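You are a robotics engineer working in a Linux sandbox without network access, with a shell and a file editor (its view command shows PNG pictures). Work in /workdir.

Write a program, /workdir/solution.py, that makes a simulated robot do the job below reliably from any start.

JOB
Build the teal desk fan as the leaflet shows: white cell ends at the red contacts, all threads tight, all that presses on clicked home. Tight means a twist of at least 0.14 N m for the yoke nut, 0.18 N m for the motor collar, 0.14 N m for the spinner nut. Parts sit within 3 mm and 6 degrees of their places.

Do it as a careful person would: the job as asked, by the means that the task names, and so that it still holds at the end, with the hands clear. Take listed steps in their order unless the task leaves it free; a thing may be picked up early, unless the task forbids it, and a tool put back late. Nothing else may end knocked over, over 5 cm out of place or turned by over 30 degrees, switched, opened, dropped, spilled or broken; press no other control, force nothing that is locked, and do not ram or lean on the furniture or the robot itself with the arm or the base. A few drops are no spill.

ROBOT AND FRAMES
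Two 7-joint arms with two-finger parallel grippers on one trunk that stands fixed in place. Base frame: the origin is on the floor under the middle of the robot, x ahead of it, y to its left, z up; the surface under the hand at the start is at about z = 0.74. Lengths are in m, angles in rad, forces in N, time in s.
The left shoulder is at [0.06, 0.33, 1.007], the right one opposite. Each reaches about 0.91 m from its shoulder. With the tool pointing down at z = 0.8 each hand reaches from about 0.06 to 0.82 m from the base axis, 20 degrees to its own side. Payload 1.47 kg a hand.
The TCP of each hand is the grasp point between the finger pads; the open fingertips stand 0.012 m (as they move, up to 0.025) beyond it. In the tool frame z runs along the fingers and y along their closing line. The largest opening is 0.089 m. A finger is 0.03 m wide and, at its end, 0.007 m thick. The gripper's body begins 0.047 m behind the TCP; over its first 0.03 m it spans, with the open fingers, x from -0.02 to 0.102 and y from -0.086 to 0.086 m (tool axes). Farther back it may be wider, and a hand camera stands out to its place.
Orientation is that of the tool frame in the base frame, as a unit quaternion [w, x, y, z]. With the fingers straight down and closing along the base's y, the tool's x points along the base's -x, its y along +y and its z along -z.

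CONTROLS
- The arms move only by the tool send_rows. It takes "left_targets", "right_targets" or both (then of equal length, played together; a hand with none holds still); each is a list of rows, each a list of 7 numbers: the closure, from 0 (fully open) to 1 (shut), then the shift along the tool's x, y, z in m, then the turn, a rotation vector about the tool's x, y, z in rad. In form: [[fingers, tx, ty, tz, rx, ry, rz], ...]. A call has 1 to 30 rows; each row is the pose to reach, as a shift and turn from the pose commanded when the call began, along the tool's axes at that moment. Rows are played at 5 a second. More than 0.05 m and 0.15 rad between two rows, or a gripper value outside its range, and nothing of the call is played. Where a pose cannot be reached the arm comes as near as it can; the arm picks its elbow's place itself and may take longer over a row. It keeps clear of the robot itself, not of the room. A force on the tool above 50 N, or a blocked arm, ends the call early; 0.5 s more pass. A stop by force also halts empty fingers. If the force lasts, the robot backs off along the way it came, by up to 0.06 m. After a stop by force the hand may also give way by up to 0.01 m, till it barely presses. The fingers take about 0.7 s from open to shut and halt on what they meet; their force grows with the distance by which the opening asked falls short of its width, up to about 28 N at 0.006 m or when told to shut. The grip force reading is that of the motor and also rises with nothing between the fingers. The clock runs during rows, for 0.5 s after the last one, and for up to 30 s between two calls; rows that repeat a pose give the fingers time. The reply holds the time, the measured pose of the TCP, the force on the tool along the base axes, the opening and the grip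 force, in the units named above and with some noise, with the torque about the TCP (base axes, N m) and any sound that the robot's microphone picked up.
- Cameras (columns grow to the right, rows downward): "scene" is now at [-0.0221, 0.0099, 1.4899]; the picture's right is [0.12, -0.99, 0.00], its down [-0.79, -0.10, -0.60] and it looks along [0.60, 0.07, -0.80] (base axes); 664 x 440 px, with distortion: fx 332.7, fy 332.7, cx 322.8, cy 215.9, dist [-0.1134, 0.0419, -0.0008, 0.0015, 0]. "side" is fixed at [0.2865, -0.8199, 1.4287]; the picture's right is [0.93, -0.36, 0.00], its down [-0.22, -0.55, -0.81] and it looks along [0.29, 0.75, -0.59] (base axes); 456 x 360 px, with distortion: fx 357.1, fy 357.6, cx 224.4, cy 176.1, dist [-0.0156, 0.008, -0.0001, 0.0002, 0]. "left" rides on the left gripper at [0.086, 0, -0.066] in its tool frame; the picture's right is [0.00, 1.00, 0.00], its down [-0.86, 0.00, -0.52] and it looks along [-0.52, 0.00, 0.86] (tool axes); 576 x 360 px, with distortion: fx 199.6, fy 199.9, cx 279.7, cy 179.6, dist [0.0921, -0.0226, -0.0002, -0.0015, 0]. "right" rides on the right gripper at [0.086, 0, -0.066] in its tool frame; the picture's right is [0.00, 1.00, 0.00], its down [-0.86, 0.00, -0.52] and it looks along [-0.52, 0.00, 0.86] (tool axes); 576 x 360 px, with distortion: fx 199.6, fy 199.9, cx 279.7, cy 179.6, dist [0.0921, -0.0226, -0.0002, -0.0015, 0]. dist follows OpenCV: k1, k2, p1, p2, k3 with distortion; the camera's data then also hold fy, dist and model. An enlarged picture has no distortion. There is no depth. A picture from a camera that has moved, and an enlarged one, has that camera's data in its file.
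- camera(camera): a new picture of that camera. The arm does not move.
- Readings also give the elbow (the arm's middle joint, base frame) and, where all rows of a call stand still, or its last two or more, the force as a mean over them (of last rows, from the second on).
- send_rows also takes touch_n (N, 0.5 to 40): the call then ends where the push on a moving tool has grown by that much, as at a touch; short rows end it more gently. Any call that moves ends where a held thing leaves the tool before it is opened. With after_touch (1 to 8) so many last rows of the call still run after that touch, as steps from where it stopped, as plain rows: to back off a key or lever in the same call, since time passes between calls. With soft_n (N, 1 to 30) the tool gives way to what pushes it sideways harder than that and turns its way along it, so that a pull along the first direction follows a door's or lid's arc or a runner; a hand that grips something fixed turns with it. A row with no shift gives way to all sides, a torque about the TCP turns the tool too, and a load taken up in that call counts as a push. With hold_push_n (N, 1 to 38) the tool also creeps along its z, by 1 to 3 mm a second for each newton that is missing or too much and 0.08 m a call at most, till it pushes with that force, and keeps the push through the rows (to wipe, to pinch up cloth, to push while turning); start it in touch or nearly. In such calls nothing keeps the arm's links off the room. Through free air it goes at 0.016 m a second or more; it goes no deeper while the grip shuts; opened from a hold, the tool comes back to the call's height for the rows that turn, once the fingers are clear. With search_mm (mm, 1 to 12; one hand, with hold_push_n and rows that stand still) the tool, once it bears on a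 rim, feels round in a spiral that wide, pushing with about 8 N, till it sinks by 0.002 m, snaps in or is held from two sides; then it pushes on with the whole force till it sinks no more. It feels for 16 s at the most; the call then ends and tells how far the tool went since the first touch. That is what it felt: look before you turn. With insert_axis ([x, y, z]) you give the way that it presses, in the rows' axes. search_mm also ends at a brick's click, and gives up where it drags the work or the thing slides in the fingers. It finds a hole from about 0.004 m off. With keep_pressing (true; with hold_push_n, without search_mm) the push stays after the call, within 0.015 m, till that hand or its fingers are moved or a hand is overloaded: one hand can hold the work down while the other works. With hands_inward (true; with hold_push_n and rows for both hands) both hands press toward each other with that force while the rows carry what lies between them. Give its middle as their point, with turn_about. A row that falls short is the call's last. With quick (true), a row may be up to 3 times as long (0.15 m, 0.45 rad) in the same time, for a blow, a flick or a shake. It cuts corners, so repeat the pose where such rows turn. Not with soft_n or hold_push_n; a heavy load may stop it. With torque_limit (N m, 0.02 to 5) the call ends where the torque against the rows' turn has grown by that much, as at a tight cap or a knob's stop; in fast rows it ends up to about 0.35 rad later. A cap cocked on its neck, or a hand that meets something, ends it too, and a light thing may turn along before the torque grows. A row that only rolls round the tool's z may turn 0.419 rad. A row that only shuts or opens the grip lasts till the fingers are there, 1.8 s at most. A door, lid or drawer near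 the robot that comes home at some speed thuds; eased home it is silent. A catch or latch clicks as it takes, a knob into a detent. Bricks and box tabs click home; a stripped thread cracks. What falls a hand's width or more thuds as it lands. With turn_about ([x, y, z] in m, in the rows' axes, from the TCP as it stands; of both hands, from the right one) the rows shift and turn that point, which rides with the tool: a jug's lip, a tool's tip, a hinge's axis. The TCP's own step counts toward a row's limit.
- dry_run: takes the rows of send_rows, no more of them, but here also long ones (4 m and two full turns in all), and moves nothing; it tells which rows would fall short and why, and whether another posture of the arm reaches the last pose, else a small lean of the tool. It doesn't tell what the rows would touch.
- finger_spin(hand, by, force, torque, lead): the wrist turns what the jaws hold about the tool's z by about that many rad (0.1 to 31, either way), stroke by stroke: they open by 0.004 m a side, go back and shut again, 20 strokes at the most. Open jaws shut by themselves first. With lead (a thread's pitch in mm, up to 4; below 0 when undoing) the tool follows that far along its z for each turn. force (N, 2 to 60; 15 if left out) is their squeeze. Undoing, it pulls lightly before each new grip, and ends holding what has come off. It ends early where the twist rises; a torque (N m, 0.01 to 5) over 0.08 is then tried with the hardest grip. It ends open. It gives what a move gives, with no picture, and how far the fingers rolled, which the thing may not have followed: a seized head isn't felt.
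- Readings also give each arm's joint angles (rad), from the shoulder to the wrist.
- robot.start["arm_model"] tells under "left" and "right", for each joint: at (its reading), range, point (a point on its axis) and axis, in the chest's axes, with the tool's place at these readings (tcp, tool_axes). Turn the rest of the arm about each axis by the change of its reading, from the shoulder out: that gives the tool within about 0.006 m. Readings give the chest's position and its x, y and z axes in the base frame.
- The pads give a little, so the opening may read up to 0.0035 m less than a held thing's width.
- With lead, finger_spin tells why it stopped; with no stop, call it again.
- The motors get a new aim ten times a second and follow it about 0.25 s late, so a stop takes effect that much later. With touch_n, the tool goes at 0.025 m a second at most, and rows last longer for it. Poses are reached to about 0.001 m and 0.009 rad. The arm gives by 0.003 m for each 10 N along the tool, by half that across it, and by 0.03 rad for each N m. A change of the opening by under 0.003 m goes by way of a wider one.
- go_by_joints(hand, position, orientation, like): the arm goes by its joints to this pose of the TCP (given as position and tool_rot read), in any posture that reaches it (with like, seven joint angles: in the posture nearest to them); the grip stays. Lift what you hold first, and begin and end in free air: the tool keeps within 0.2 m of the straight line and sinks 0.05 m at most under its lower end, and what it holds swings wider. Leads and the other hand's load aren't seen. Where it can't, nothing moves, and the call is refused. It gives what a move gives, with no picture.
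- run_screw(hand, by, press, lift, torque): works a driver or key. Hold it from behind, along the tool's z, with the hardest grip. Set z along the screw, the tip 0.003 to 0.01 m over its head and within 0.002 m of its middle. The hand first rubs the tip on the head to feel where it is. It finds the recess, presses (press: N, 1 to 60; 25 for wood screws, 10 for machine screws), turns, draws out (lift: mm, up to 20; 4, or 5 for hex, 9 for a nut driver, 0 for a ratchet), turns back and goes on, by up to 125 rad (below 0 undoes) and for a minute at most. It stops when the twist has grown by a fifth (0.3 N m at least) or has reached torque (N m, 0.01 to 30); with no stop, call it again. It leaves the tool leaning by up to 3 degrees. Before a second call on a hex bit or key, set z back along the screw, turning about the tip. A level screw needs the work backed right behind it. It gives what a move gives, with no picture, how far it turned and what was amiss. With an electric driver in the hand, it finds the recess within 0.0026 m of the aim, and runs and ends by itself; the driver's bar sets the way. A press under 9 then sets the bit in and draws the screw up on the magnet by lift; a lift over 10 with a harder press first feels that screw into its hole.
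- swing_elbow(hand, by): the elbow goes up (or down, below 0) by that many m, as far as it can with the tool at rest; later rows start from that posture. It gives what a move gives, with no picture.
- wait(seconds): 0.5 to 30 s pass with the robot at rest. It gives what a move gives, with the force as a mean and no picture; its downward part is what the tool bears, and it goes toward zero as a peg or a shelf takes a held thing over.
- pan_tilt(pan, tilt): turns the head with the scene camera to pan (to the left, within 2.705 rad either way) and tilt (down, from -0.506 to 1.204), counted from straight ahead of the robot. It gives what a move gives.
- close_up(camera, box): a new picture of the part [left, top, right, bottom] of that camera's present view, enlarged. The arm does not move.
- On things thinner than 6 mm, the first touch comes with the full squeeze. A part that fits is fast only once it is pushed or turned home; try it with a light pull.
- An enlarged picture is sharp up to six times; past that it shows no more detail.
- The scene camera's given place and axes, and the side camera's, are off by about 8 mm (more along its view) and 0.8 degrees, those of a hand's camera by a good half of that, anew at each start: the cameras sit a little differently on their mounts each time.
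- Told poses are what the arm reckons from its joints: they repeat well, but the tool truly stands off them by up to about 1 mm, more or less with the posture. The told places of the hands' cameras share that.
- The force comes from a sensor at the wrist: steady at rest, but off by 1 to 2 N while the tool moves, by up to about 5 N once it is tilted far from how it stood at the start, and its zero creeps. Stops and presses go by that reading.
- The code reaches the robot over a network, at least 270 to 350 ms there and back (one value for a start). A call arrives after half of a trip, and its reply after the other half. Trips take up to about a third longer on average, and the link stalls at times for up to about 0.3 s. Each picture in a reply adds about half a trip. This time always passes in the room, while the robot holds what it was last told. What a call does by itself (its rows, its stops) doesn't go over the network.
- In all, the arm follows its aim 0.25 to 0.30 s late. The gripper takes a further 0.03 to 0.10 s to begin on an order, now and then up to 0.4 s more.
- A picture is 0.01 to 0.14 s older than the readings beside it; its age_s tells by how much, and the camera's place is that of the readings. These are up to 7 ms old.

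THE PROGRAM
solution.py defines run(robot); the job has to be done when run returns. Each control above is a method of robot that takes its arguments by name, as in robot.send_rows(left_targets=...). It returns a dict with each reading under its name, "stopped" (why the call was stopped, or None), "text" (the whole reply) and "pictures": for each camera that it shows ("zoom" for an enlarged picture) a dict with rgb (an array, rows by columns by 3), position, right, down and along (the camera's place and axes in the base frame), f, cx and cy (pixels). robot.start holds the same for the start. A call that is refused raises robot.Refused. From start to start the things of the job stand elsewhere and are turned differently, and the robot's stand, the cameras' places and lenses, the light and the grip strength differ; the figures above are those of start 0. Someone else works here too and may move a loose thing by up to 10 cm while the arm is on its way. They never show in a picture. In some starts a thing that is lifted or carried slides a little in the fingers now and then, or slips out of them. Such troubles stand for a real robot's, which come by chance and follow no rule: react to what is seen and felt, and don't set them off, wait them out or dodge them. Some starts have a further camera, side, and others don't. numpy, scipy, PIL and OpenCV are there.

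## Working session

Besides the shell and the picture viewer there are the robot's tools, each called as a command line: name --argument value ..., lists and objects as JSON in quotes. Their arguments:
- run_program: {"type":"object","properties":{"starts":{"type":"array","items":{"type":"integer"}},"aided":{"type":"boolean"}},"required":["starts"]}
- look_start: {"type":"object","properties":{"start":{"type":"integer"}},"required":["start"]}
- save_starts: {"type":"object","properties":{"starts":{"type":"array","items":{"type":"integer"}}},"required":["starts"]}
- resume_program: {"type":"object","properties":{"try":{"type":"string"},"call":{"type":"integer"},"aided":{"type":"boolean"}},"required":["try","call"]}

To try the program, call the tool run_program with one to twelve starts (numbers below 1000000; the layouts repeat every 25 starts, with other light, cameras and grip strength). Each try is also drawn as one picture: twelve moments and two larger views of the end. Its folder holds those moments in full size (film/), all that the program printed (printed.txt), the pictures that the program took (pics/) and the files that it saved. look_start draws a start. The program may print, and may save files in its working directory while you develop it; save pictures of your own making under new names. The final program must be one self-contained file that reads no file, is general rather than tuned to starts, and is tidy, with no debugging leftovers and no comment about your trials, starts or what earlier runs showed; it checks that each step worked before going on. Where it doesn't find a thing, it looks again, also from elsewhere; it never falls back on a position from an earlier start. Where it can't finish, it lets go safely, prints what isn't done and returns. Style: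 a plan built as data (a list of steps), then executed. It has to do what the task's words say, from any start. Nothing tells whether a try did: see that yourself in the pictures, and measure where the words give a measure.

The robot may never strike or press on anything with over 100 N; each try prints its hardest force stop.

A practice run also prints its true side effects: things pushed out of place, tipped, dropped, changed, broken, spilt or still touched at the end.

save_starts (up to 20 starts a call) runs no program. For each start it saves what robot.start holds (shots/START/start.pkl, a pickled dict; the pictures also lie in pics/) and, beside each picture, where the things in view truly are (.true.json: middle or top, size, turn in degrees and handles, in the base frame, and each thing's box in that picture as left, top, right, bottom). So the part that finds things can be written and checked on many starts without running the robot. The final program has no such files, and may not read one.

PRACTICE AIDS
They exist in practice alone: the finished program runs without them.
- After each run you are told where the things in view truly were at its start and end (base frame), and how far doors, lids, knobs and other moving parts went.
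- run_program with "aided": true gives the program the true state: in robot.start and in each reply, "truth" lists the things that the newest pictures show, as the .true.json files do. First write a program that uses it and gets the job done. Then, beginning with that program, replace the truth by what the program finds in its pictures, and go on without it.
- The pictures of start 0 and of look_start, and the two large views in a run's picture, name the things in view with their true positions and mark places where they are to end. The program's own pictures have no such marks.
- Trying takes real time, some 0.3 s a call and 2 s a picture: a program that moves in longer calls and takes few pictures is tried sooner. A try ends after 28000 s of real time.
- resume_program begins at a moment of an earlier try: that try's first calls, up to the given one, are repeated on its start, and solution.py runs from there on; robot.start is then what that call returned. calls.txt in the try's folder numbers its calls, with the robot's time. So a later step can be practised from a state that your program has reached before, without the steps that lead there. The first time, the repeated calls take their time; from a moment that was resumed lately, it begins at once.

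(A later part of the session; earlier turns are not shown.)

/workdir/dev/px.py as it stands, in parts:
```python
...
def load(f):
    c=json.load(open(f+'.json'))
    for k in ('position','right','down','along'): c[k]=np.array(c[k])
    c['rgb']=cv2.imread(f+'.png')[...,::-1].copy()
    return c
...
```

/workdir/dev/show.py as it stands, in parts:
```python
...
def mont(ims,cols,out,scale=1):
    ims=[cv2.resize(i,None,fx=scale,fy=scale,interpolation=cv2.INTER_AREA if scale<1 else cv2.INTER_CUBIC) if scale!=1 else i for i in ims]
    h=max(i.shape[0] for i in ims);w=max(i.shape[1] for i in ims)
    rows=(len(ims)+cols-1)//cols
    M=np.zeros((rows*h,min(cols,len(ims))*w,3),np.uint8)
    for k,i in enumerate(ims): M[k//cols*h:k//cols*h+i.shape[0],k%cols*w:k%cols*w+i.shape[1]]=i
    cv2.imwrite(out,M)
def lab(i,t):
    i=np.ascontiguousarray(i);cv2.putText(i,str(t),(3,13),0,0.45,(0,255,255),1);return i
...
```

```bash
cd /workdir; cat src/geom.py src/shape.py src/picture.py
```

```text
"""Builds the teal desk fan of the leaflet with a two-armed robot."""
import itertools
import math
from dataclasses import dataclass, field

import cv2
import numpy as np
from scipy.spatial.transform import Rotation

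MM = 0.001
TABLE_Z = 0.74
UP = np.array([0.0, 0.0, 1.0])


# --------------------------------------------------------------------------
# Poses (4 x 4 matrices)
# --------------------------------------------------------------------------

def pose(position=(0, 0, 0), rotvec=(0, 0, 0)):
    T = np.eye(4)
    T[:3, :3] = cv2.Rodrigues(np.array(rotvec, float))[0]
    T[:3, 3] = position
    return T


def flat(x=0.0, y=0.0, z=0.0, yaw=0.0):
    c, s = math.cos(yaw), math.sin(yaw)
    return np.array([[c, -s, 0, x], [s, c, 0, y], [0, 0, 1, z], [0, 0, 0, 1.0]])


def flat_mm(x=0.0, y=0.0, z=0.0, degrees=0.0):
    return flat(x * MM, y * MM, z * MM, math.radians(degrees))


def inv(T):
    out = np.eye(4)
    out[:3, :3] = T[:3, :3].T
    out[:3, 3] = -T[:3, :3].T @ T[:3, 3]
    return out


def apply(T, points):
    return np.asarray(points) @ T[:3, :3].T + T[:3, 3]


def rotvec(T):
    return Rotation.from_matrix(T[:3, :3]).as_rotvec()


def twist(T):
    return np.r_[T[:3, 3], rotvec(T)]


def nudge(six):
    return pose(six[:3], six[3:])


def yaw_of(T):
    return math.atan2(T[1, 0], T[0, 0])


def tilt_of(T):
    return math.acos(min(1.0, max(-1.0, T[2, 2])))


def wrap(angle, period=2 * math.pi):
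    return (angle + period / 2) % period - period / 2


def norm(v):
    return float(np.linalg.norm(v))


def shifted(T, shift):
    out = T.copy()
    out[:3, 3] += shift
    return out


def raised(T, height):
    return shifted(T, UP * height)


# --------------------------------------------------------------------------
# Shapes: outlines (mm) drawn up between two heights
# --------------------------------------------------------------------------

def oblong(width, depth, x=0.0, y=0.0, corner=0.0):
    signs = ((1, 1), (-1, 1), (-1, -1), (1, -1))
    if not corner:
        return np.array(signs) * [width / 2, depth / 2] + [x, y]
    arcs = []
    for k, sign in enumerate(signs):
        angles = np.radians(90 * k + np.linspace(0, 90, 6))
        middle = np.array(sign) * [width / 2 - corner, depth / 2 - corner] + [x, y]
        arcs.append(middle + corner * np.c_[np.cos(angles), np.sin(angles)])
    return np.vstack(arcs)


def disc(diameter, x=0.0, y=0.0, flats=None):
    """A circle, or with flats one that is cut to that width along x."""
    if flats is None:
        angles = np.linspace(0, 2 * math.pi, 48, endpoint=False)
    else:
        start = math.acos(flats / diameter)
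        half = np.linspace(start, math.pi - start, 14)
        angles = np.r_[half, half + math.pi]
    return diameter / 2 * np.c_[np.cos(angles), np.sin(angles)] + [x, y]


class Solid:
    """An outline, perhaps with holes, between two heights.

    top, side and foot say how far these edges can be trusted in a picture.
    """

    def __init__(self, outline, low, high, holes=(), top=1.0, side=1.0, foot=0.0, frame=None):
        self.loops = [outline * MM] + [hole[::-1] * MM for hole in holes]
        self.low, self.high = low * MM, high * MM
        self.trust = (top, side, foot)
        self.frame = np.eye(4) if frame is None else frame
        self.starts = np.vstack(self.loops)
        self.spans = np.vstack([np.roll(loop, -1, 0) - loop for loop in self.loops])
        self.lengths = np.linalg.norm(self.spans, axis=1)
        self.outward = self.spans[:, ::-1] * [1, -1] / self.lengths[:, None]
        counts = np.cumsum([0] + [len(loop) for loop in self.loops])
        self.before = np.concatenate([np.roll(np.arange(a, b), 1) for a, b in zip(counts, counts[1:])])

    def edges(self, eye, spacing):
        """Points, directions, outward directions and trust of the edges that face the eye."""
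        eye = apply(inv(self.frame), eye)
        facing = np.sum((eye[:2] - self.starts) * self.outward, 1) > 0
        ends = np.cumsum(self.lengths)
        count = max(4, int(ends[-1] / spacing))
        along = (np.arange(count) + 0.5) * ends[-1] / count
        k = np.searchsorted(ends, along)
        xy = self.starts[k] + self.spans[k] * (1 - (ends[k] - along) / self.lengths[k])[:, None]
        ways = np.c_[self.spans[k] / self.lengths[k, None], np.zeros(count)]
        rows = []
        for z, sign, trust in ((self.high, 1, self.trust[0]), (self.low, -1, self.trust[2])):
            seen = facing[k] | ((eye[2] - z) * sign > 0)
            rows.append(np.c_[xy, np.full(count, z), ways, self.outward[k], np.full(count, sign),
                              np.full(count, trust)][seen])
        sharp = np.sum(self.outward * self.outward[self.before], 1) < 0.8
        upright = (facing != facing[self.before]) | (sharp & facing)
        count = max(1, int((self.high - self.low) / spacing))
        heights = self.low + (np.arange(count) + 0.5) * (self.high - self.low) / count
        for j in np.flatnonzero(upright):
            out = self.outward[j] + self.outward[self.before[j]]
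            rows.append(np.array([[*self.starts[j], z, 0, 0, 1, *out, 0, self.trust[1]] for z in heights]))
        rows = np.vstack(rows)
        rows = rows[rows[:, 9] > 0]
        turn = self.frame[:3, :3].T
        return apply(self.frame, rows[:, :3]), rows[:, 3:6] @ turn, rows[:, 6:9] @ turn, rows[:, 9]

    def hides(self, points, eye):
        """Whether this solid stands between each point and the eye."""
        back = inv(self.frame)
        points, eye = apply(back, points), apply(back, eye)
        rays = eye - points
        gap = self.starts[None] - points[:, None, :2]
        with np.errstate(divide="ignore", invalid="ignore"):
            cross = rays[:, :1] * self.spans[:, 1] - rays[:, 1:2] * self.spans[:, 0]
            t = (gap[..., 0] * self.spans[:, 1] - gap[..., 1] * self.spans[:, 0]) / cross
            s = (gap[..., 0] * rays[:, 1:2] - gap[..., 1] * rays[:, :1]) / cross
            meets = (s >= 0) & (s < 1)
            z = points[:, 2:] + t * rays[:, 2:]
            hidden = np.any(meets & (t > 0) & (t < 1) & (z > self.low) & (z < self.high), 1)
            for level in (self.low, self.high):
                at = (level - points[:, 2]) / rays[:, 2]
                hidden |= (at > 0) & (at < 1) & (np.sum(meets & (t > at[:, None]), 1) % 2 == 1)
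        return hidden


def hidden_by(solids, points, eye):
    hidden = np.zeros(len(points), bool)
    for solid in solids:
        if not hidden.all():
            hidden[~hidden] = solid.hides(points[~hidden], eye)
    return hidden


# --------------------------------------------------------------------------
# Pictures, and fitting shapes to their edges
# --------------------------------------------------------------------------

class Picture:
    """An enlarged picture (which has no distortion) with its camera."""

    def __init__(self, data, correction=None):
        self.rgb = np.asarray(data["rgb"], np.float32)
        self.smooth = cv2.GaussianBlur(self.rgb, (0, 0), 1.0)
        axes = np.array([data["right"], data["down"], data["along"]], float).T
        self.told = pose(data["position"], Rotation.from_matrix(axes).as_rotvec())
        self.camera = self.told if correction is None else self.told @ correction
        self.f, self.centre = float(data["f"]), np.array([data["cx"], data["cy"]], float)
        self.size = np.array(self.rgb.shape[1::-1])
        self.screens = []

    def pixels(self, points):
        """Pixels of points given in the camera's frame."""
        return self.f * points[..., :2] / np.maximum(points[..., 2:], 1e-3) + self.centre

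    def project(self, points):
        return self.pixels(apply(inv(self.camera), points))

    def shows(self, pixels, margin=0.0):
        return np.all((pixels >= margin) & (pixels <= self.size - 1 - margin), -1)

    def on_level(self, pixels, z):
        rays = np.c_[(np.atleast_2d(pixels) - self.centre) / self.f, np.ones(len(np.atleast_2d(pixels)))]
        rays = rays @ self.camera[:3, :3].T
        return self.camera[:3, 3] + rays * ((z - self.camera[2, 3]) / rays[:, 2:])

    def screened(self, points):
        """Whether the known things in front (screens: solids and their pose) hide the points."""
        hidden = np.zeros(len(points), bool)
        for solids, T in self.screens:
            back = inv(T)
            hidden |= hidden_by(solids, apply(back, points), apply(back, self.camera[:3, 3]))
        return hidden


def sample(image, pixels):
    grid = pixels.astype(np.float32)
    return cv2.remap(image, grid[..., 0], grid[..., 1], cv2.INTER_LINEAR, borderMode=cv2.BORDER_REPLICATE)


class EdgeView:
    """The edges of a shape that one picture should show, and where it does show them."""

    STEP = 0.5
    FAINT = 2.0

    def __init__(self, solids, picture, T, spacing=None):
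        self.picture = picture
        eye = apply(inv(T), picture.camera[:3, 3])
        self.pixel = norm(eye - [0, 0, solids[0].high]) / picture.f
        spacing = spacing or max(4 * self.pixel, 0.5 * MM)
        points, ways, out, trust = (np.concatenate(x) for x in zip(*(s.edges(eye, spacing) for s in solids)))
        seen = picture.shows(picture.project(apply(T, points)), 4)
        self.total = float(trust[~hidden_by(solids, points + 0.15 * MM * out, eye)].sum())
        seen[seen] = ~hidden_by(solids, points[seen] + 0.15 * MM * out[seen], eye)
        seen[seen] = ~picture.screened(apply(T, points[seen] + 0.3 * MM * out[seen]))
        self.points, self.ways, self.trust = points[seen], ways[seen], trust[seen]

    def lines(self, to_camera):
        at = self.picture.pixels(apply(to_camera, self.points))
        way = self.picture.pixels(apply(to_camera, self.points + 1e-4 * self.ways)) - at
        way /= np.linalg.norm(way, axis=1, keepdims=True) + 1e-12
        return at, way, way[:, ::-1] * [1, -1]

    def match(self, to_camera, reach):
        """Looks across each edge, up to reach pixels, for the step in colour that belongs to it."""
        at, way, self.normals = self.lines(to_camera)
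        if not len(at):
            self.found, self.weight, self.offset = at, self.trust, self.trust
            return
        count = int(reach / self.STEP) + 3
        offsets = np.arange(-count, count + 1) * self.STEP
        across = at[:, None] + offsets[:, None] * self.normals[:, None]
        profile = sum(sample(self.picture.smooth, across + k * way[:, None]) for k in (-3, -1.5, 0, 1.5, 3)) / 5
        slope = np.linalg.norm(profile[:, 2:] - profile[:, :-2], axis=2) / (2 * self.STEP)
        left, middle, right = slope[:, :-2], slope[:, 1:-1], slope[:, 2:]
        offsets = offsets[2:-2]
        worth = np.where((middle >= left) & (middle > right) & (middle > self.FAINT), np.sqrt(middle), 0)
        best = np.argmax(worth * np.exp(-1.5 * (offsets / reach) ** 2), 1)
        a, b, c, worth = (x[np.arange(len(at)), best] for x in (left, middle, right, worth))
        self.offset = offsets[best] + self.STEP * np.clip(0.5 * (a - c) / np.minimum(a - 2 * b + c, -1e-6), -1, 1)
        self.found = at + self.offset[:, None] * self.normals
        self.weight = self.trust * np.clip((worth ** 2 - self.FAINT) / (3 * self.FAINT), 0, 1)

    def misses(self, to_camera):
        return np.sum((self.picture.pixels(apply(to_camera, self.points)) - self.found) * self.normals, 1)

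    def agreement(self, to_camera, within):
        """The share of the edges that the picture shows where they should be."""
        near = np.exp(-0.5 * (self.misses(to_camera) / within) ** 2)
        return float(np.sum(np.minimum(2 * self.weight, self.trust) * near) / max(self.trust.sum(), 1e-6))
```

```bash
cd /workdir; cat dev/base.py; cat solution.py
```

```text
import numpy as np, cv2, pickle, time, os
from scipy.spatial.transform import Rotation as Rot

def qmat(q):
    return Rot.from_quat([q[1], q[2], q[3], q[0]]).as_matrix()
def matq(R):
    x, y, z, w = Rot.from_matrix(R).as_quat()
    return [float(w), float(x), float(y), float(z)]
def rv(w): return Rot.from_rotvec(w).as_matrix()
def down(yaw=0.0, pitch=0.0):
    "yaw: azimuth of the tool's x (camera side)"
    return rv([0,0,yaw]) @ np.diag([1.0,-1.0,-1.0]) @ rv([0,pitch,0])
CAM_P=np.array([0.086,0,-0.066]); CAM_R=np.array([[0,1,0],[-0.8559,0,-0.5171],[-0.5171,0,0.8559]]).T
class Kin:
    def __init__(s, side):
        y=0.33 if side=='left' else -0.33; u=-1 if side=='left' else 1
        s.pt=np.array([[.06,y,1.007],[.06,y,1.007],[.06,y,1.3],[.1125,y,1.3],[.035,y,1.6425],[.035,y,1.6425],[-.041,y,1.7395]])
        s.ax=np.array([[0,0,u],[0,1,0]]*3+[[0,0,u]],float); s.u=u
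        s.p=np.array([-.041,y,1.8894]); s.R=np.diag([-1.,-1,1])
        s.lim=np.array([[-3.05433, 3.05433], [-2.02458, 2.05949], [-3.05433, 3.05433], [-0.05236, 3.15905], [-3.05433, 3.05433], [-1.65806, 3.10669], [-3.05433, 3.05433]])
    def fk(s,q):
        R=np.eye(3);t=np.zeros(3);P=[];A=[]
        for i in range(7):
            p=R@s.pt[i]+t;a=R@s.ax[i];P.append(p);A.append(a)
            Q=rv(a*q[i]);R=Q@R;t=Q@(t-p)+p
        return R@s.p+t,R@s.R,np.array(P),np.array(A)
    def ik(s,p,R):
        az=np.arctan2(*(p-s.pt[0])[1::-1]); yaw=np.arctan2(R[1,0],R[0,0])
        q=np.array([s.u*az,0.2,0,1.7,0,1.24,-s.u*((yaw-az+np.pi)%(2*np.pi)-np.pi)])
        free=[0,1,3,4,5,6]
        for it in range(60):
            p1,R1,P,A=s.fk(q); e=np.r_[p-p1,0.3*Rot.from_matrix(R@R1.T).as_rotvec()]
            if np.linalg.norm(e)<1e-4: return q
            J=np.vstack([np.cross(A,p1-P).T,0.3*A.T])[:,free]
            d=np.linalg.solve(J.T@J+1e-4*np.eye(6),J.T@e); q[free]+=d*min(1,0.4/np.abs(d).max())
        return None

class Arm:
    def __init__(s, robot, side):
        s.r, s.side = robot, side; s.k=Kin(side)
        s.sync(robot.start); s.g = 0.0
    def sync(s,o):
        s.p = np.array(o[s.side + '_position']); s.R = qmat(o[s.side + '_tool_rot']); s.q=np.array(o[s.side+'_joint angles'])
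    def jgo(s,p,R):
        q=s.k.ik(np.array(p,float),R)
        if q is None or abs(q[6])>3.0: print('unreachable',p,q); return None
        t=time.time()
        o=s.r.go_by_joints(hand=s.side,position=[float(x) for x in p],orientation=matq(R),like=[float(x) for x in q])
        s.sync(o); print('jgo',np.round(p,3),'err',np.round(s.p-p,4),'q',q.round(2),s.q.round(2),'clock',o['clock'],'real',round(time.time()-t,1),o['stopped'])
        s.p=np.array(p,float);s.R=R
        return o
    def go(s, p=None, R=None, g=None, step=0.045, **kw):
        p = s.p if p is None else np.array(p, float); R = s.R if R is None else R
        if g is not None: s.g = g
        while True:
            d = s.R.T @ (p - s.p); w = Rot.from_matrix(s.R.T @ R).as_rotvec()
            n = int(max(1, np.ceil(np.linalg.norm(d) / step), np.ceil(np.linalg.norm(w) / 0.14)))
            m = min(n, 30)
            rows = [[s.g, *map(float, d * (i + 1) / n), *map(float, w * (i + 1) / n)] for i in range(m)]
            out = s.r.send_rows(**{s.side + '_targets': rows}, **kw)
            s.p = s.p + s.R @ d * m / n; s.R = s.R @ Rot.from_rotvec(w * m / n).as_matrix()
            s.q=np.array(out[s.side+'_joint angles'])
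            if out['stopped']:
                print('STOP', out['stopped']); s.sync(out)
                return out
            if m == n: return out
    def shot(s,target,rad,tag=''):
        d=CAM_R.T@(s.R.T@(np.array(target)-s.p)-CAM_P)
        x,y=d[:2]/d[2]; r=x*x+y*y; g=1+0.0921*r-0.0226*r*r
        u,v=279.7+199.6*x*g,179.6+199.9*y*g; h=199.6*rad/d[2]*np.sqrt(1+r)*g
        b=[max(0,u-h),max(0,v-h),min(576,u+h),min(360,v+h)]
        t=time.time()
        o=s.r.close_up(camera=s.side,box=[int(round(x)) for x in b])
        c=o['pictures']['zoom']; print('shot',tag,np.round(b),c['rgb'].shape,c['f'],'real',round(time.time()-t,1))
        return c
    def view(s,target,h,yaw,off,rad,tag='',pitch=0.0):
        R=down(yaw,pitch); x=np.array([np.cos(yaw),np.sin(yaw),0])
        p=np.array(target)+h*(np.array([0,0,1])+x*np.tan(off))-R@CAM_P
        if s.jgo(p,R) is None: return None
        return s.shot(target,rad,tag)
import numpy as np, cv2, pickle, time, os
from scipy.spatial.transform import Rotation as Rot

def qmat(q):
    return Rot.from_quat([q[1], q[2], q[3], q[0]]).as_matrix()
def matq(R):
    x, y, z, w = Rot.from_matrix(R).as_quat()
    return [float(w), float(x), float(y), float(z)]
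def rv(w): return Rot.from_rotvec(w).as_matrix()
def down(yaw=0.0, pitch=0.0):
    "yaw: azimuth of the tool's x (camera side)"
    return rv([0,0,yaw]) @ np.diag([1.0,-1.0,-1.0]) @ rv([0,pitch,0])
CAM_P=np.array([0.086,0,-0.066]); CAM_R=np.array([[0,1,0],[-0.8559,0,-0.5171],[-0.5171,0,0.8559]]).T
class Kin:
    def __init__(s, side):
        y=0.33 if side=='left' else -0.33; u=-1 if side=='left' else 1
        s.pt=np.array([[.06,y,1.007],[.06,y,1.007],[.06,y,1.3],[.1125,y,1.3],[.035,y,1.6425],[.035,y,1.6425],[-.041,y,1.7395]])
        s.ax=np.array([[0,0,u],[0,1,0]]*3+[[0,0,u]],float); s.u=u
        s.p=np.array([-.041,y,1.8894]); s.R=np.diag([-1.,-1,1])
        s.lim=np.array([[-3.05433, 3.05433], [-2.02458, 2.05949], [-3.05433, 3.05433], [-0.05236, 3.15905], [-3.05433, 3.05433], [-1.65806, 3.10669], [-3.05433, 3.05433]])
    def fk(s,q):
        R=np.eye(3);t=np.zeros(3);P=[];A=[]
        for i in range(7):
            p=R@s.pt[i]+t;a=R@s.ax[i];P.append(p);A.append(a)
            Q=rv(a*q[i]);R=Q@R;t=Q@(t-p)+p
        return R@s.p+t,R@s.R,np.array(P),np.array(A)
    def ik(s,p,R):
        az=np.arctan2(*(p-s.pt[0])[1::-1]); yaw=np.arctan2(R[1,0],R[0,0])
        q=np.array([s.u*az,0.2,0,1.7,0,1.24,-s.u*((yaw-az+np.pi)%(2*np.pi)-np.pi)])
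        free=[0,1,3,4,5,6]
        for it in range(60):
            p1,R1,P,A=s.fk(q); e=np.r_[p-p1,0.3*Rot.from_matrix(R@R1.T).as_rotvec()]
            if np.linalg.norm(e)<1e-4: return q
            J=np.vstack([np.cross(A,p1-P).T,0.3*A.T])[:,free]
            d=np.linalg.solve(J.T@J+1e-4*np.eye(6),J.T@e); q[free]+=d*min(1,0.4/np.abs(d).max())
        return None

class Arm:
    def __init__(s, robot, side):
        s.r, s.side = robot, side; s.k=Kin(side)
        s.sync(robot.start); s.g = 0.0
    def sync(s,o):
        s.p = np.array(o[s.side + '_position']); s.R = qmat(o[s.side + '_tool_rot']); s.q=np.array(o[s.side+'_joint angles'])
    def jgo(s,p,R):
        q=s.k.ik(np.array(p,float),R)
        if q is None or abs(q[6])>3.0: print('unreachable',p,q); return None
        t=time.time()
        o=s.r.go_by_joints(hand=s.side,position=[float(x) for x in p],orientation=matq(R),like=[float(x) for x in q])
        s.sync(o); print('jgo',np.round(p,3),'err',np.round(s.p-p,4),'q',q.round(2),s.q.round(2),'clock',o['clock'],'real',round(time.time()-t,1),o['stopped'])
        s.p=np.array(p,float);s.R=R
        return o
    def go(s, p=None, R=None, g=None, step=0.045, **kw):
        p = s.p if p is None else np.array(p, float); R = s.R if R is None else R
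        if g is not None: s.g = g
        while True:
            d = s.R.T @ (p - s.p); w = Rot.from_matrix(s.R.T @ R).as_rotvec()
            n = int(max(1, np.ceil(np.linalg.norm(d) / step), np.ceil(np.linalg.norm(w) / 0.14)))
            m = min(n, 30)
            rows = [[s.g, *map(float, d * (i + 1) / n), *map(float, w * (i + 1) / n)] for i in range(m)]
            out = s.r.send_rows(**{s.side + '_targets': rows}, **kw)
            s.p = s.p + s.R @ d * m / n; s.R = s.R @ Rot.from_rotvec(w * m / n).as_matrix()
            s.q=np.array(out[s.side+'_joint angles'])
            if out['stopped']:
                print('STOP', out['stopped']); s.sync(out)
                return out
            if m == n: return out
    def shot(s,target,rad,tag=''):
        d=CAM_R.T@(s.R.T@(np.array(target)-s.p)-CAM_P)
        x,y=d[:2]/d[2]; r=x*x+y*y; g=1+0.0921*r-0.0226*r*r
        u,v=279.7+199.6*x*g,179.6+199.9*y*g; h=199.6*rad/d[2]*np.sqrt(1+r)*g
        b=[max(0,u-h),max(0,v-h),min(576,u+h),min(360,v+h)]
        t=time.time()
        o=s.r.close_up(camera=s.side,box=[int(round(x)) for x in b])
        c=o['pictures']['zoom']; print('shot',tag,np.round(b),c['rgb'].shape,c['f'],'real',round(time.time()-t,1))
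        return c
    def view(s,target,h,yaw,off,rad,tag='',pitch=0.0):
        R=down(yaw,pitch); x=np.array([np.cos(yaw),np.sin(yaw),0])
        p=np.array(target)+h*(np.array([0,0,1])+x*np.tan(off))-R@CAM_P
        if s.jgo(p,R) is None: return None
        return s.shot(target,rad,tag)
def sproj(c,P):
    d=P-c['position']; Z=d@c['along']; x=d@c['right']/Z;y=d@c['down']/Z
    k1,k2,p1,p2,k3=c['dist'];r=x*x+y*y;g=1+k1*r+k2*r*r
    return np.c_[c['f']*x*g+c['cx'],c['fy']*y*g+c['cy']]
def run(robot):
    L, R = Arm(robot, 'left'), Arm(robot, 'right')
    o=L.jgo([0.28,0.33,1.15],down(0.0))
    o=R.jgo([0.28,-0.33,1.15],down(0.0))
    robot.pan_tilt(pan=0.0,tilt=0.9)
    o=robot.camera(camera='scene'); c=o['pictures']['scene']; out={'full':c,'zooms':[],'truth':list(o['truth'])}
    out['wide']=robot.close_up(camera='scene',box=[60,30,604,390])['pictures']['zoom']
    for x0,x1 in ((0.2,0.6),(0.52,0.98)):
        for y0,y1 in ((-0.66,-0.16),(-0.26,0.24),(0.14,0.66)):
            P=np.array([[x,y,z] for x in (x0,x1) for y in (y0,y1) for z in (0.74,0.77)]); uv=sproj(c,P)
            lo=np.maximum(uv.min(0),0);hi=np.minimum(uv.max(0),[664,440])
            o=robot.close_up(camera='scene',box=[int(v) for v in (*lo,*hi)]); out['zooms'].append(o['pictures']['zoom']); out['truth']+=o['truth']
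    pickle.dump(out,open('V.pkl','wb'))
```

View /workdir/start0/pics/000_scene.png

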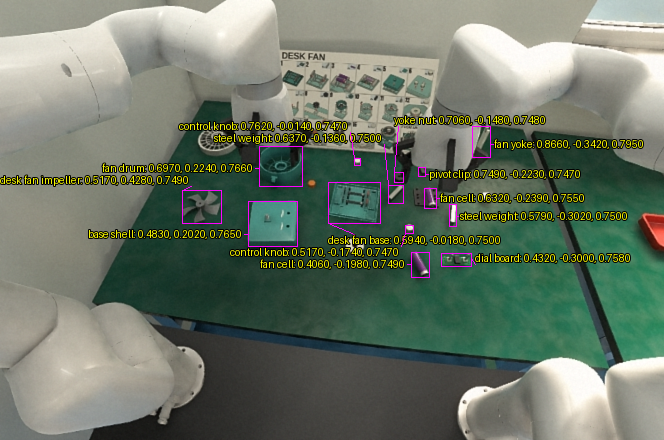

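```bash
cd /workdir; cat dev/show.py dev/lay.py dev/meas.py dev/mont.py; ls v | head -80; python -c "
import pickle
V=pickle.load(open('runs/007_start0/V.pkl','rb'))
print(V['truth'][:3])
for z in V['zooms']: print(z['rgb'].shape,z['f'],z['cx'],z['cy'])
"
```

```text
import sys,pickle,cv2,numpy as np
def mont(ims,cols,out,scale=1):
    ims=[cv2.resize(i,None,fx=scale,fy=scale,interpolation=cv2.INTER_AREA if scale<1 else cv2.INTER_CUBIC) if scale!=1 else i for i in ims]
    h=max(i.shape[0] for i in ims);w=max(i.shape[1] for i in ims)
    rows=(len(ims)+cols-1)//cols
    M=np.zeros((rows*h,min(cols,len(ims))*w,3),np.uint8)
    for k,i in enumerate(ims): M[k//cols*h:k//cols*h+i.shape[0],k%cols*w:k%cols*w+i.shape[1]]=i
    cv2.imwrite(out,M)
def lab(i,t):
    i=np.ascontiguousarray(i);cv2.putText(i,str(t),(3,13),0,0.45,(0,255,255),1);return i
if __name__=='__main__':
    S=pickle.load(open(sys.argv[1],'rb'));tags=sys.argv[2].split(',')
    mont([lab(s[2]['rgb'][:,109:467,::-1],f'{k} {s[0]}') for k,s in enumerate(S) if s[0] in tags],int(sys.argv[3]),'/workdir/v/a.png')
import json,glob,pickle,cv2,numpy as np
def things(s):
    seen={}
    for f in glob.glob(f'/workdir/shots/{s}/pics/*.true.json'):
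        for t in json.load(open(f))['things']:
            seen[(t['name'],tuple(t['centre']))]=t
    return list(seen.values())
def proj(c,P):
    d=P-c['position']; X=d@c['right'];Y=d@c['down'];Z=d@c['along']
    x=X/Z;y=Y/Z
    if 'dist' in c:
        k1,k2,p1,p2,k3=c['dist'];r=x*x+y*y;g=1+k1*r+k2*r*r
        x,y=x*g+2*p1*x*y+p2*(r+2*x*x),y*g+p1*(r+2*y*y)+2*p2*x*y
    return c['f']*x+c['cx'],c.get('fy',c['f'])*y+c['cy']
if __name__=='__main__':
  T=[]
  for s in range(25):
    d=pickle.load(open(f'/workdir/shots/{s}/start.pkl','rb'))
    c=d['pictures']['scene']
    k=270
    xs=1.05-np.arange(int(0.95*k))/k; ys=0.75-np.arange(int(1.45*k))/k
    X,Y=np.meshgrid(xs,ys,indexing='ij')
    u,v=proj(c,np.stack([X,Y,0*X+0.74],-1))
    im=cv2.remap(c['rgb'][...,::-1].copy(),u.astype('f4'),v.astype('f4'),cv2.INTER_LINEAR)
    px=lambda x,y:(int((0.75-y)*k),int((1.05-x)*k))
    for sy in (0.33,-0.33): cv2.circle(im,px(0.06,sy),int(0.71*k),(0,255,255),1)
    for t in things(s):
        a=np.radians(t['yaw']);R=np.array([[np.cos(a),-np.sin(a)],[np.sin(a),np.cos(a)]])
        P=np.array([[1,1],[1,-1],[-1,-1],[-1,1]])*np.array(t['size'][:2])/2@R.T+t['centre'][:2]
        cv2.polylines(im,[np.array([px(*p) for p in P])],True,(0,0,255) if t['name']=='desk fan base' else (255,0,255),1)
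    cv2.putText(im,str(s),(3,14),0,0.5,(0,0,255),2)
    T.append(im)
    far=[(t['name'],t['centre'][:2],round(min(np.hypot(t['centre'][0]-0.06,t['centre'][1]-sy) for sy in (.33,-.33)),3)) for t in things(s)]
    print(s,[f for f in far if f[2]>0.70 or f[0]=='desk fan base'])
  T+= [0*T[0]]*3
  cv2.imwrite('/workdir/v/a.png',np.vstack([np.hstack(T[i*4:i*4+4]) for i in range(7)]))
import sys,pickle,os
for f in ('geom','shape','picture'): exec(open(f'/workdir/src/{f}.py').read())
from show import mont,lab
np.set_printoptions(precision=3,suppress=True,linewidth=170)
def overlay(pic,ev,M,crop=True,k=2,size=440):
    at=pic.pixels(apply(M,ev.points)); 
    lo=np.maximum(at.min(0)-12,0).astype(int);hi=np.minimum(at.max(0)+12,pic.size).astype(int)
    k=size/max(hi-lo)
    im=cv2.resize(pic.rgb[lo[1]:hi[1],lo[0]:hi[0],::-1].astype(np.uint8),None,fx=k,fy=k,interpolation=cv2.INTER_CUBIC)
    ok=(np.abs(ev.misses(M))<1.5)&(ev.weight>0)
    for p,o in zip(at,ok):
        q=((p-lo+0.5)*k-0.5)*16; cv2.circle(im,(int(q[0]),int(q[1])),12,(0,255,255) if o else (255,0,255),-1,cv2.LINE_AA,4)
    return im
def measure(shots,model,dims,T0,free_dims=(),cal=None,fit_cal=False,reaches=(12,8,6,4,3,3,2,2),jitter=0.3,dof=(0,1,5),spacing=None,dsig=2.0,verbose=True):
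    """shots: list of (side,data). Every picture gets a small pose jitter (mm) of its own."""
    cal=dict(cal or {'left':np.zeros(6),'right':np.zeros(6)})
    pics=[Picture(d) for s,d in shots]; names=list(free_dims); nd=len(names); n=len(shots)
    x=np.zeros(6+12+nd+3*n); x[6:12]=cal['left'];x[12:18]=cal['right'];x[18:18+nd]=[dims[k]*MM for k in names]
    x0=x.copy()
    sig=np.r_[[ (0.05 if i in dof else 1e-7) for i in range(6)],([0.01]*6 if fit_cal else [1e-7]*6)*2,[dsig*MM]*nd,[jitter*MM]*(3*n)]
    def D(x): return {**dims,**{k:v/MM for k,v in zip(names,x[18:18+nd])}}
    def cam(x,i): return shifted(pics[i].told,x[18+nd+3*i:21+nd+3*i])@nudge(x[6:12] if shots[i][0]=='left' else x[12:18])
    def M(x,i): return inv(cam(x,i))@T0@nudge(x[:6])
    for reach in reaches:
        solids=model(**D(x)); T=T0@nudge(x[:6]); H=np.diag(1/sig**2); g=(x-x0)/sig**2; evs=[]
        alts=[]
        for j in range(nd):
            y=x.copy();y[18+j]+=2e-5; alts.append(model(**D(y)))
        for i,p in enumerate(pics):
            p.camera=cam(x,i); ev=EdgeView(solids,p,T,spacing); evs.append(ev); m=M(x,i); ev.match(m,reach*max(1,0.15*MM/ev.pixel))
            r=ev.misses(m); J=np.zeros((len(r),len(x)))
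            for j in list(range(18))+list(range(18+nd+3*i,21+nd+3*i)):
                y=x.copy();y[j]+=1e-6;J[:,j]=(ev.misses(M(y,i))-r)/1e-6
            # dims: move every sample with the nearest point of its solid's outline
            if nd:
                own=[]
                for s in solids:
                    P=apply(inv(s.frame),ev.points); u=np.clip(np.sum((P[:,None,:2]-s.starts)*s.spans,2)/s.lengths**2,0,1)
                    dd=np.linalg.norm(P[:,None,:2]-s.starts-u[...,None]*s.spans,axis=2); k=dd.argmin(1); a=np.arange(len(k))
                    w=(P[:,2]-s.low)/(s.high-s.low); own.append((dd[a,k]+np.maximum(0,np.maximum(-w,w-1))*(s.high-s.low),k,u[a,k],w))
                who=np.argmin([o[0] for o in own],0); P0=ev.points
                for j,alt in enumerate(alts):
                    P=P0.copy()
                    for si,s in enumerate(alt):
                        mk=who==si;_,k,u,w=(o[mk] for o in own[si])
                        P[mk]=apply(s.frame,np.c_[s.starts[k]+u[:,None]*s.spans[k],s.low+w*(s.high-s.low)])
                    ev.points=P; J[:,18+j]=(ev.misses(m)-r)/2e-5
                ev.points=P0
            sc=max(0.6,reach/3)*max(1,0.15*MM/ev.pixel); w=ev.weight/(1+(r/sc)**2)/sc**2*0.3
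            H+=J.T@(J*w[:,None]); g+=J.T@(w*r)
        x-=np.linalg.solve(H,g)
    sd=np.sqrt(np.diag(np.linalg.inv(H))); T=T0@nudge(x[:6]); ims=[]; ag=[]
    for i,p in enumerate(pics):
        p.camera=cam(x,i); ev=EdgeView(model(**D(x)),p,T,spacing); m=M(x,i); ev.match(m,3); ag.append(round(ev.agreement(m,max(1,0.1*MM/ev.pixel)),2))
        ims.append(lab(overlay(p,ev,m),i) if len(ev.points) else np.zeros((10,10,3),np.uint8))
    if verbose:
        print('pose',T[:3,3]*1000,round(math.degrees(yaw_of(T)),2),'tilt',round(math.degrees(tilt_of(T)),2),'agree',ag)
        print('dims',', '.join(f'{k}={D(x)[k]:.2f}({sd[18+j]*1000:.2f})' for j,k in enumerate(names)))
        if fit_cal: print('cal L',x[6:12]*1000,sd[6:12]*1000,'\ncal R',x[12:18]*1000,sd[12:18]*1000)
        print('jitter rms',np.sqrt(np.mean(x[18+nd:].reshape(-1,3)**2,0))*1000)
    return dict(T=T,dims=D(x),cal={'left':x[6:12],'right':x[12:18]},ims=ims,jit=x[18+nd:].reshape(-1,3),pics=pics)
import sys,cv2,numpy as np
# usage: mont.py out cols scale files...
out,cols,scale=sys.argv[1],int(sys.argv[2]),float(sys.argv[3])
ims=[cv2.imread(f) for f in sys.argv[4:]]
names=[f.split('/')[-1][:-4] for f in sys.argv[4:]]
ims=[cv2.resize(i,None,fx=scale,fy=scale,interpolation=cv2.INTER_AREA if scale<1 else cv2.INTER_CUBIC) for i in ims]
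h=max(i.shape[0] for i in ims);w=max(i.shape[1] for i in ims)
rows=(len(ims)+cols-1)//cols
M=np.zeros((rows*h,cols*w,3),np.uint8)
for k,i in enumerate(ims):
    i=i.copy();cv2.putText(i,names[k],(3,12),0,0.4,(0,255,255),1)
    M[k//cols*h:k//cols*h+i.shape[0],k%cols*w:k%cols*w+i.shape[1]]=i
cv2.imwrite(out,M)
a.png
b.png
[{'name': 'desk fan base', 'centre': [0.594, -0.018, 0.75], 'size': [0.138, 0.128, 0.021], 'yaw': -94.0, 'tilt': 0, 'foot_top_z': [0.74, 0.761]}, {'name': 'steel weight', 'centre': [0.637, -0.136, 0.75], 'size': [0.012, 0.064, 0.02], 'yaw': -124.0, 'tilt': 0, 'foot_top_z': [0.74, 0.76]}, {'name': 'steel weight', 'centre': [0.579, -0.302, 0.75], 'size': [0.012, 0.064, 0.02], 'yaw': 80.0, 'tilt': 0, 'foot_top_z': [0.74, 0.76]}]
(441, 664, 3) 857.9 -140.1 53.9
(441, 664, 3) 931.8 320.3 49.0
(441, 664, 3) 828.6 783.4 58.5
(441, 664, 3) 1103.6 -143.5 355.9
(441, 664, 3) 1187.7 318.8 361.5
(441, 664, 3) 1066.1 788.5 352.0
```

```bash
cd /workdir/dev; python -c "
import pickle
from show import *
V=pickle.load(open('../runs/007_start0/V.pkl','rb'))
Z=V['zooms']
mont([lab(Z[i]['rgb'][...,::-1],i) for i in (5,4,3,2,1,0)],3,'/workdir/v/a.png')
"
```

```text
(no output)
```

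View /workdir/v/a.png

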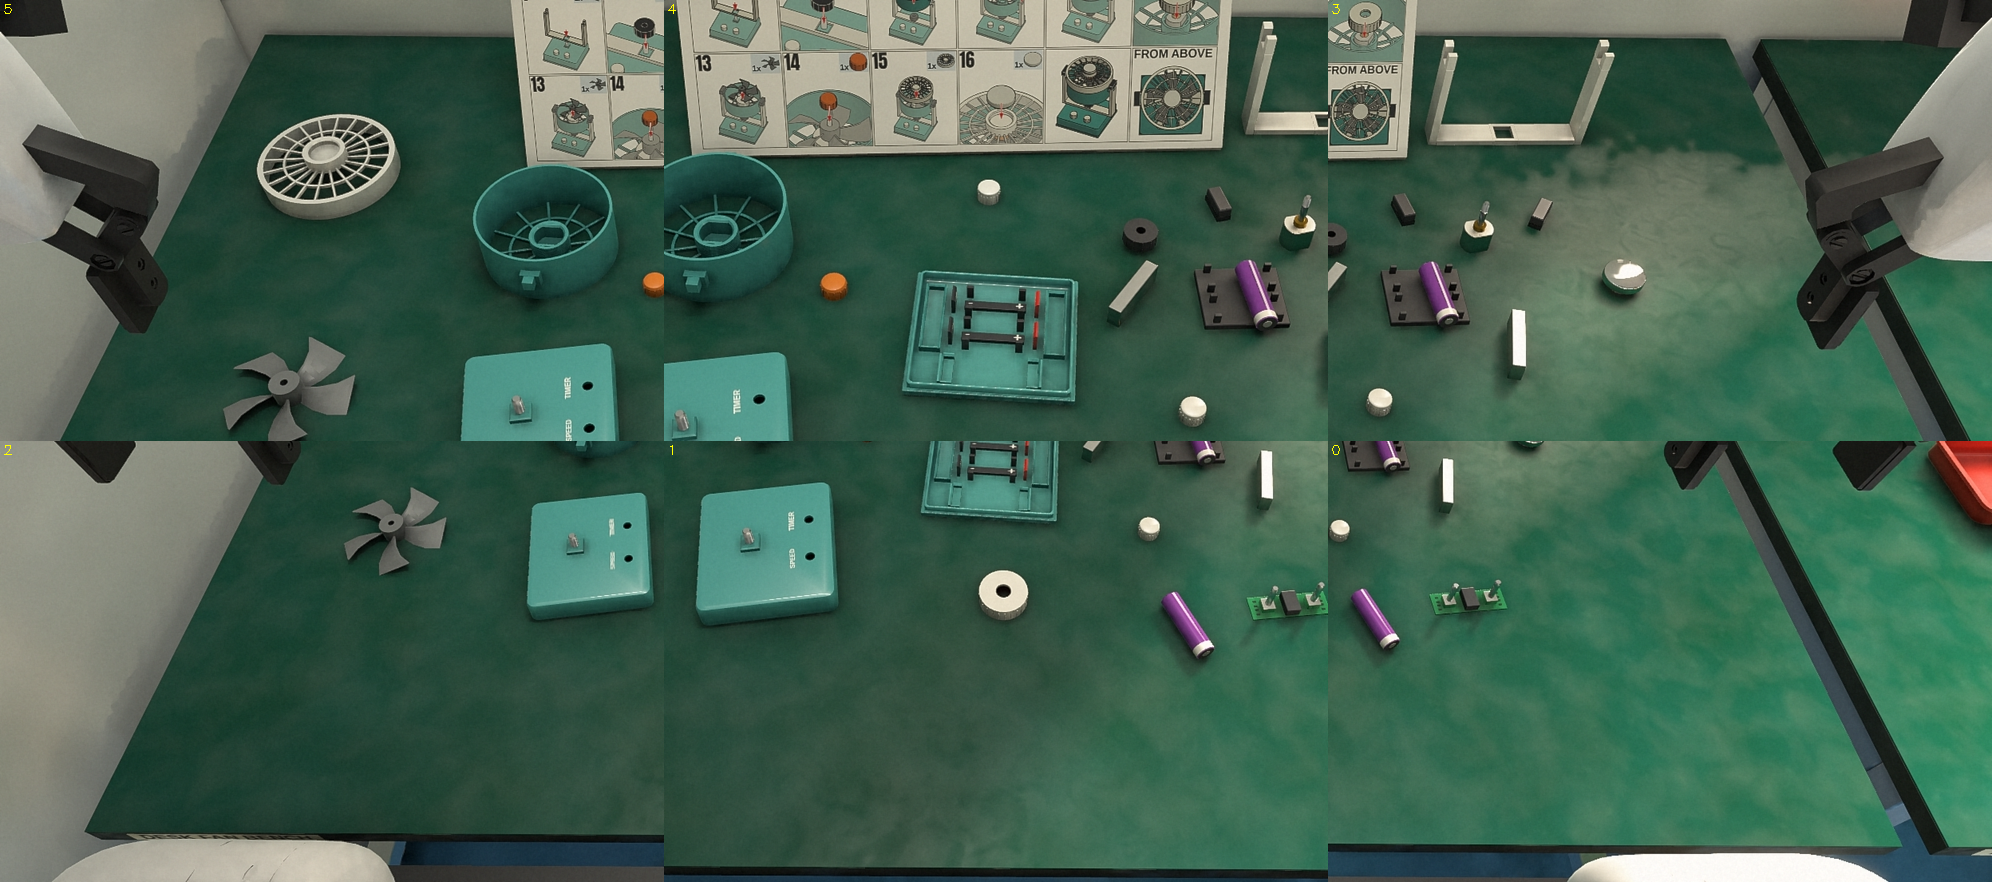

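```bash
cd /workdir/dev; python -c "
import pickle
from show import *
ims=[]
for s in (1,2,4,5,6,7,8,9,10,11,12,0):
    V=pickle.load(open(f'../runs/007_start{s}/V.pkl','rb'))
    ims.append(lab(V['wide']['rgb'][...,::-1],s))
mont(ims,3,'/workdir/v/a.png')
"
```

```text
(no output)
```

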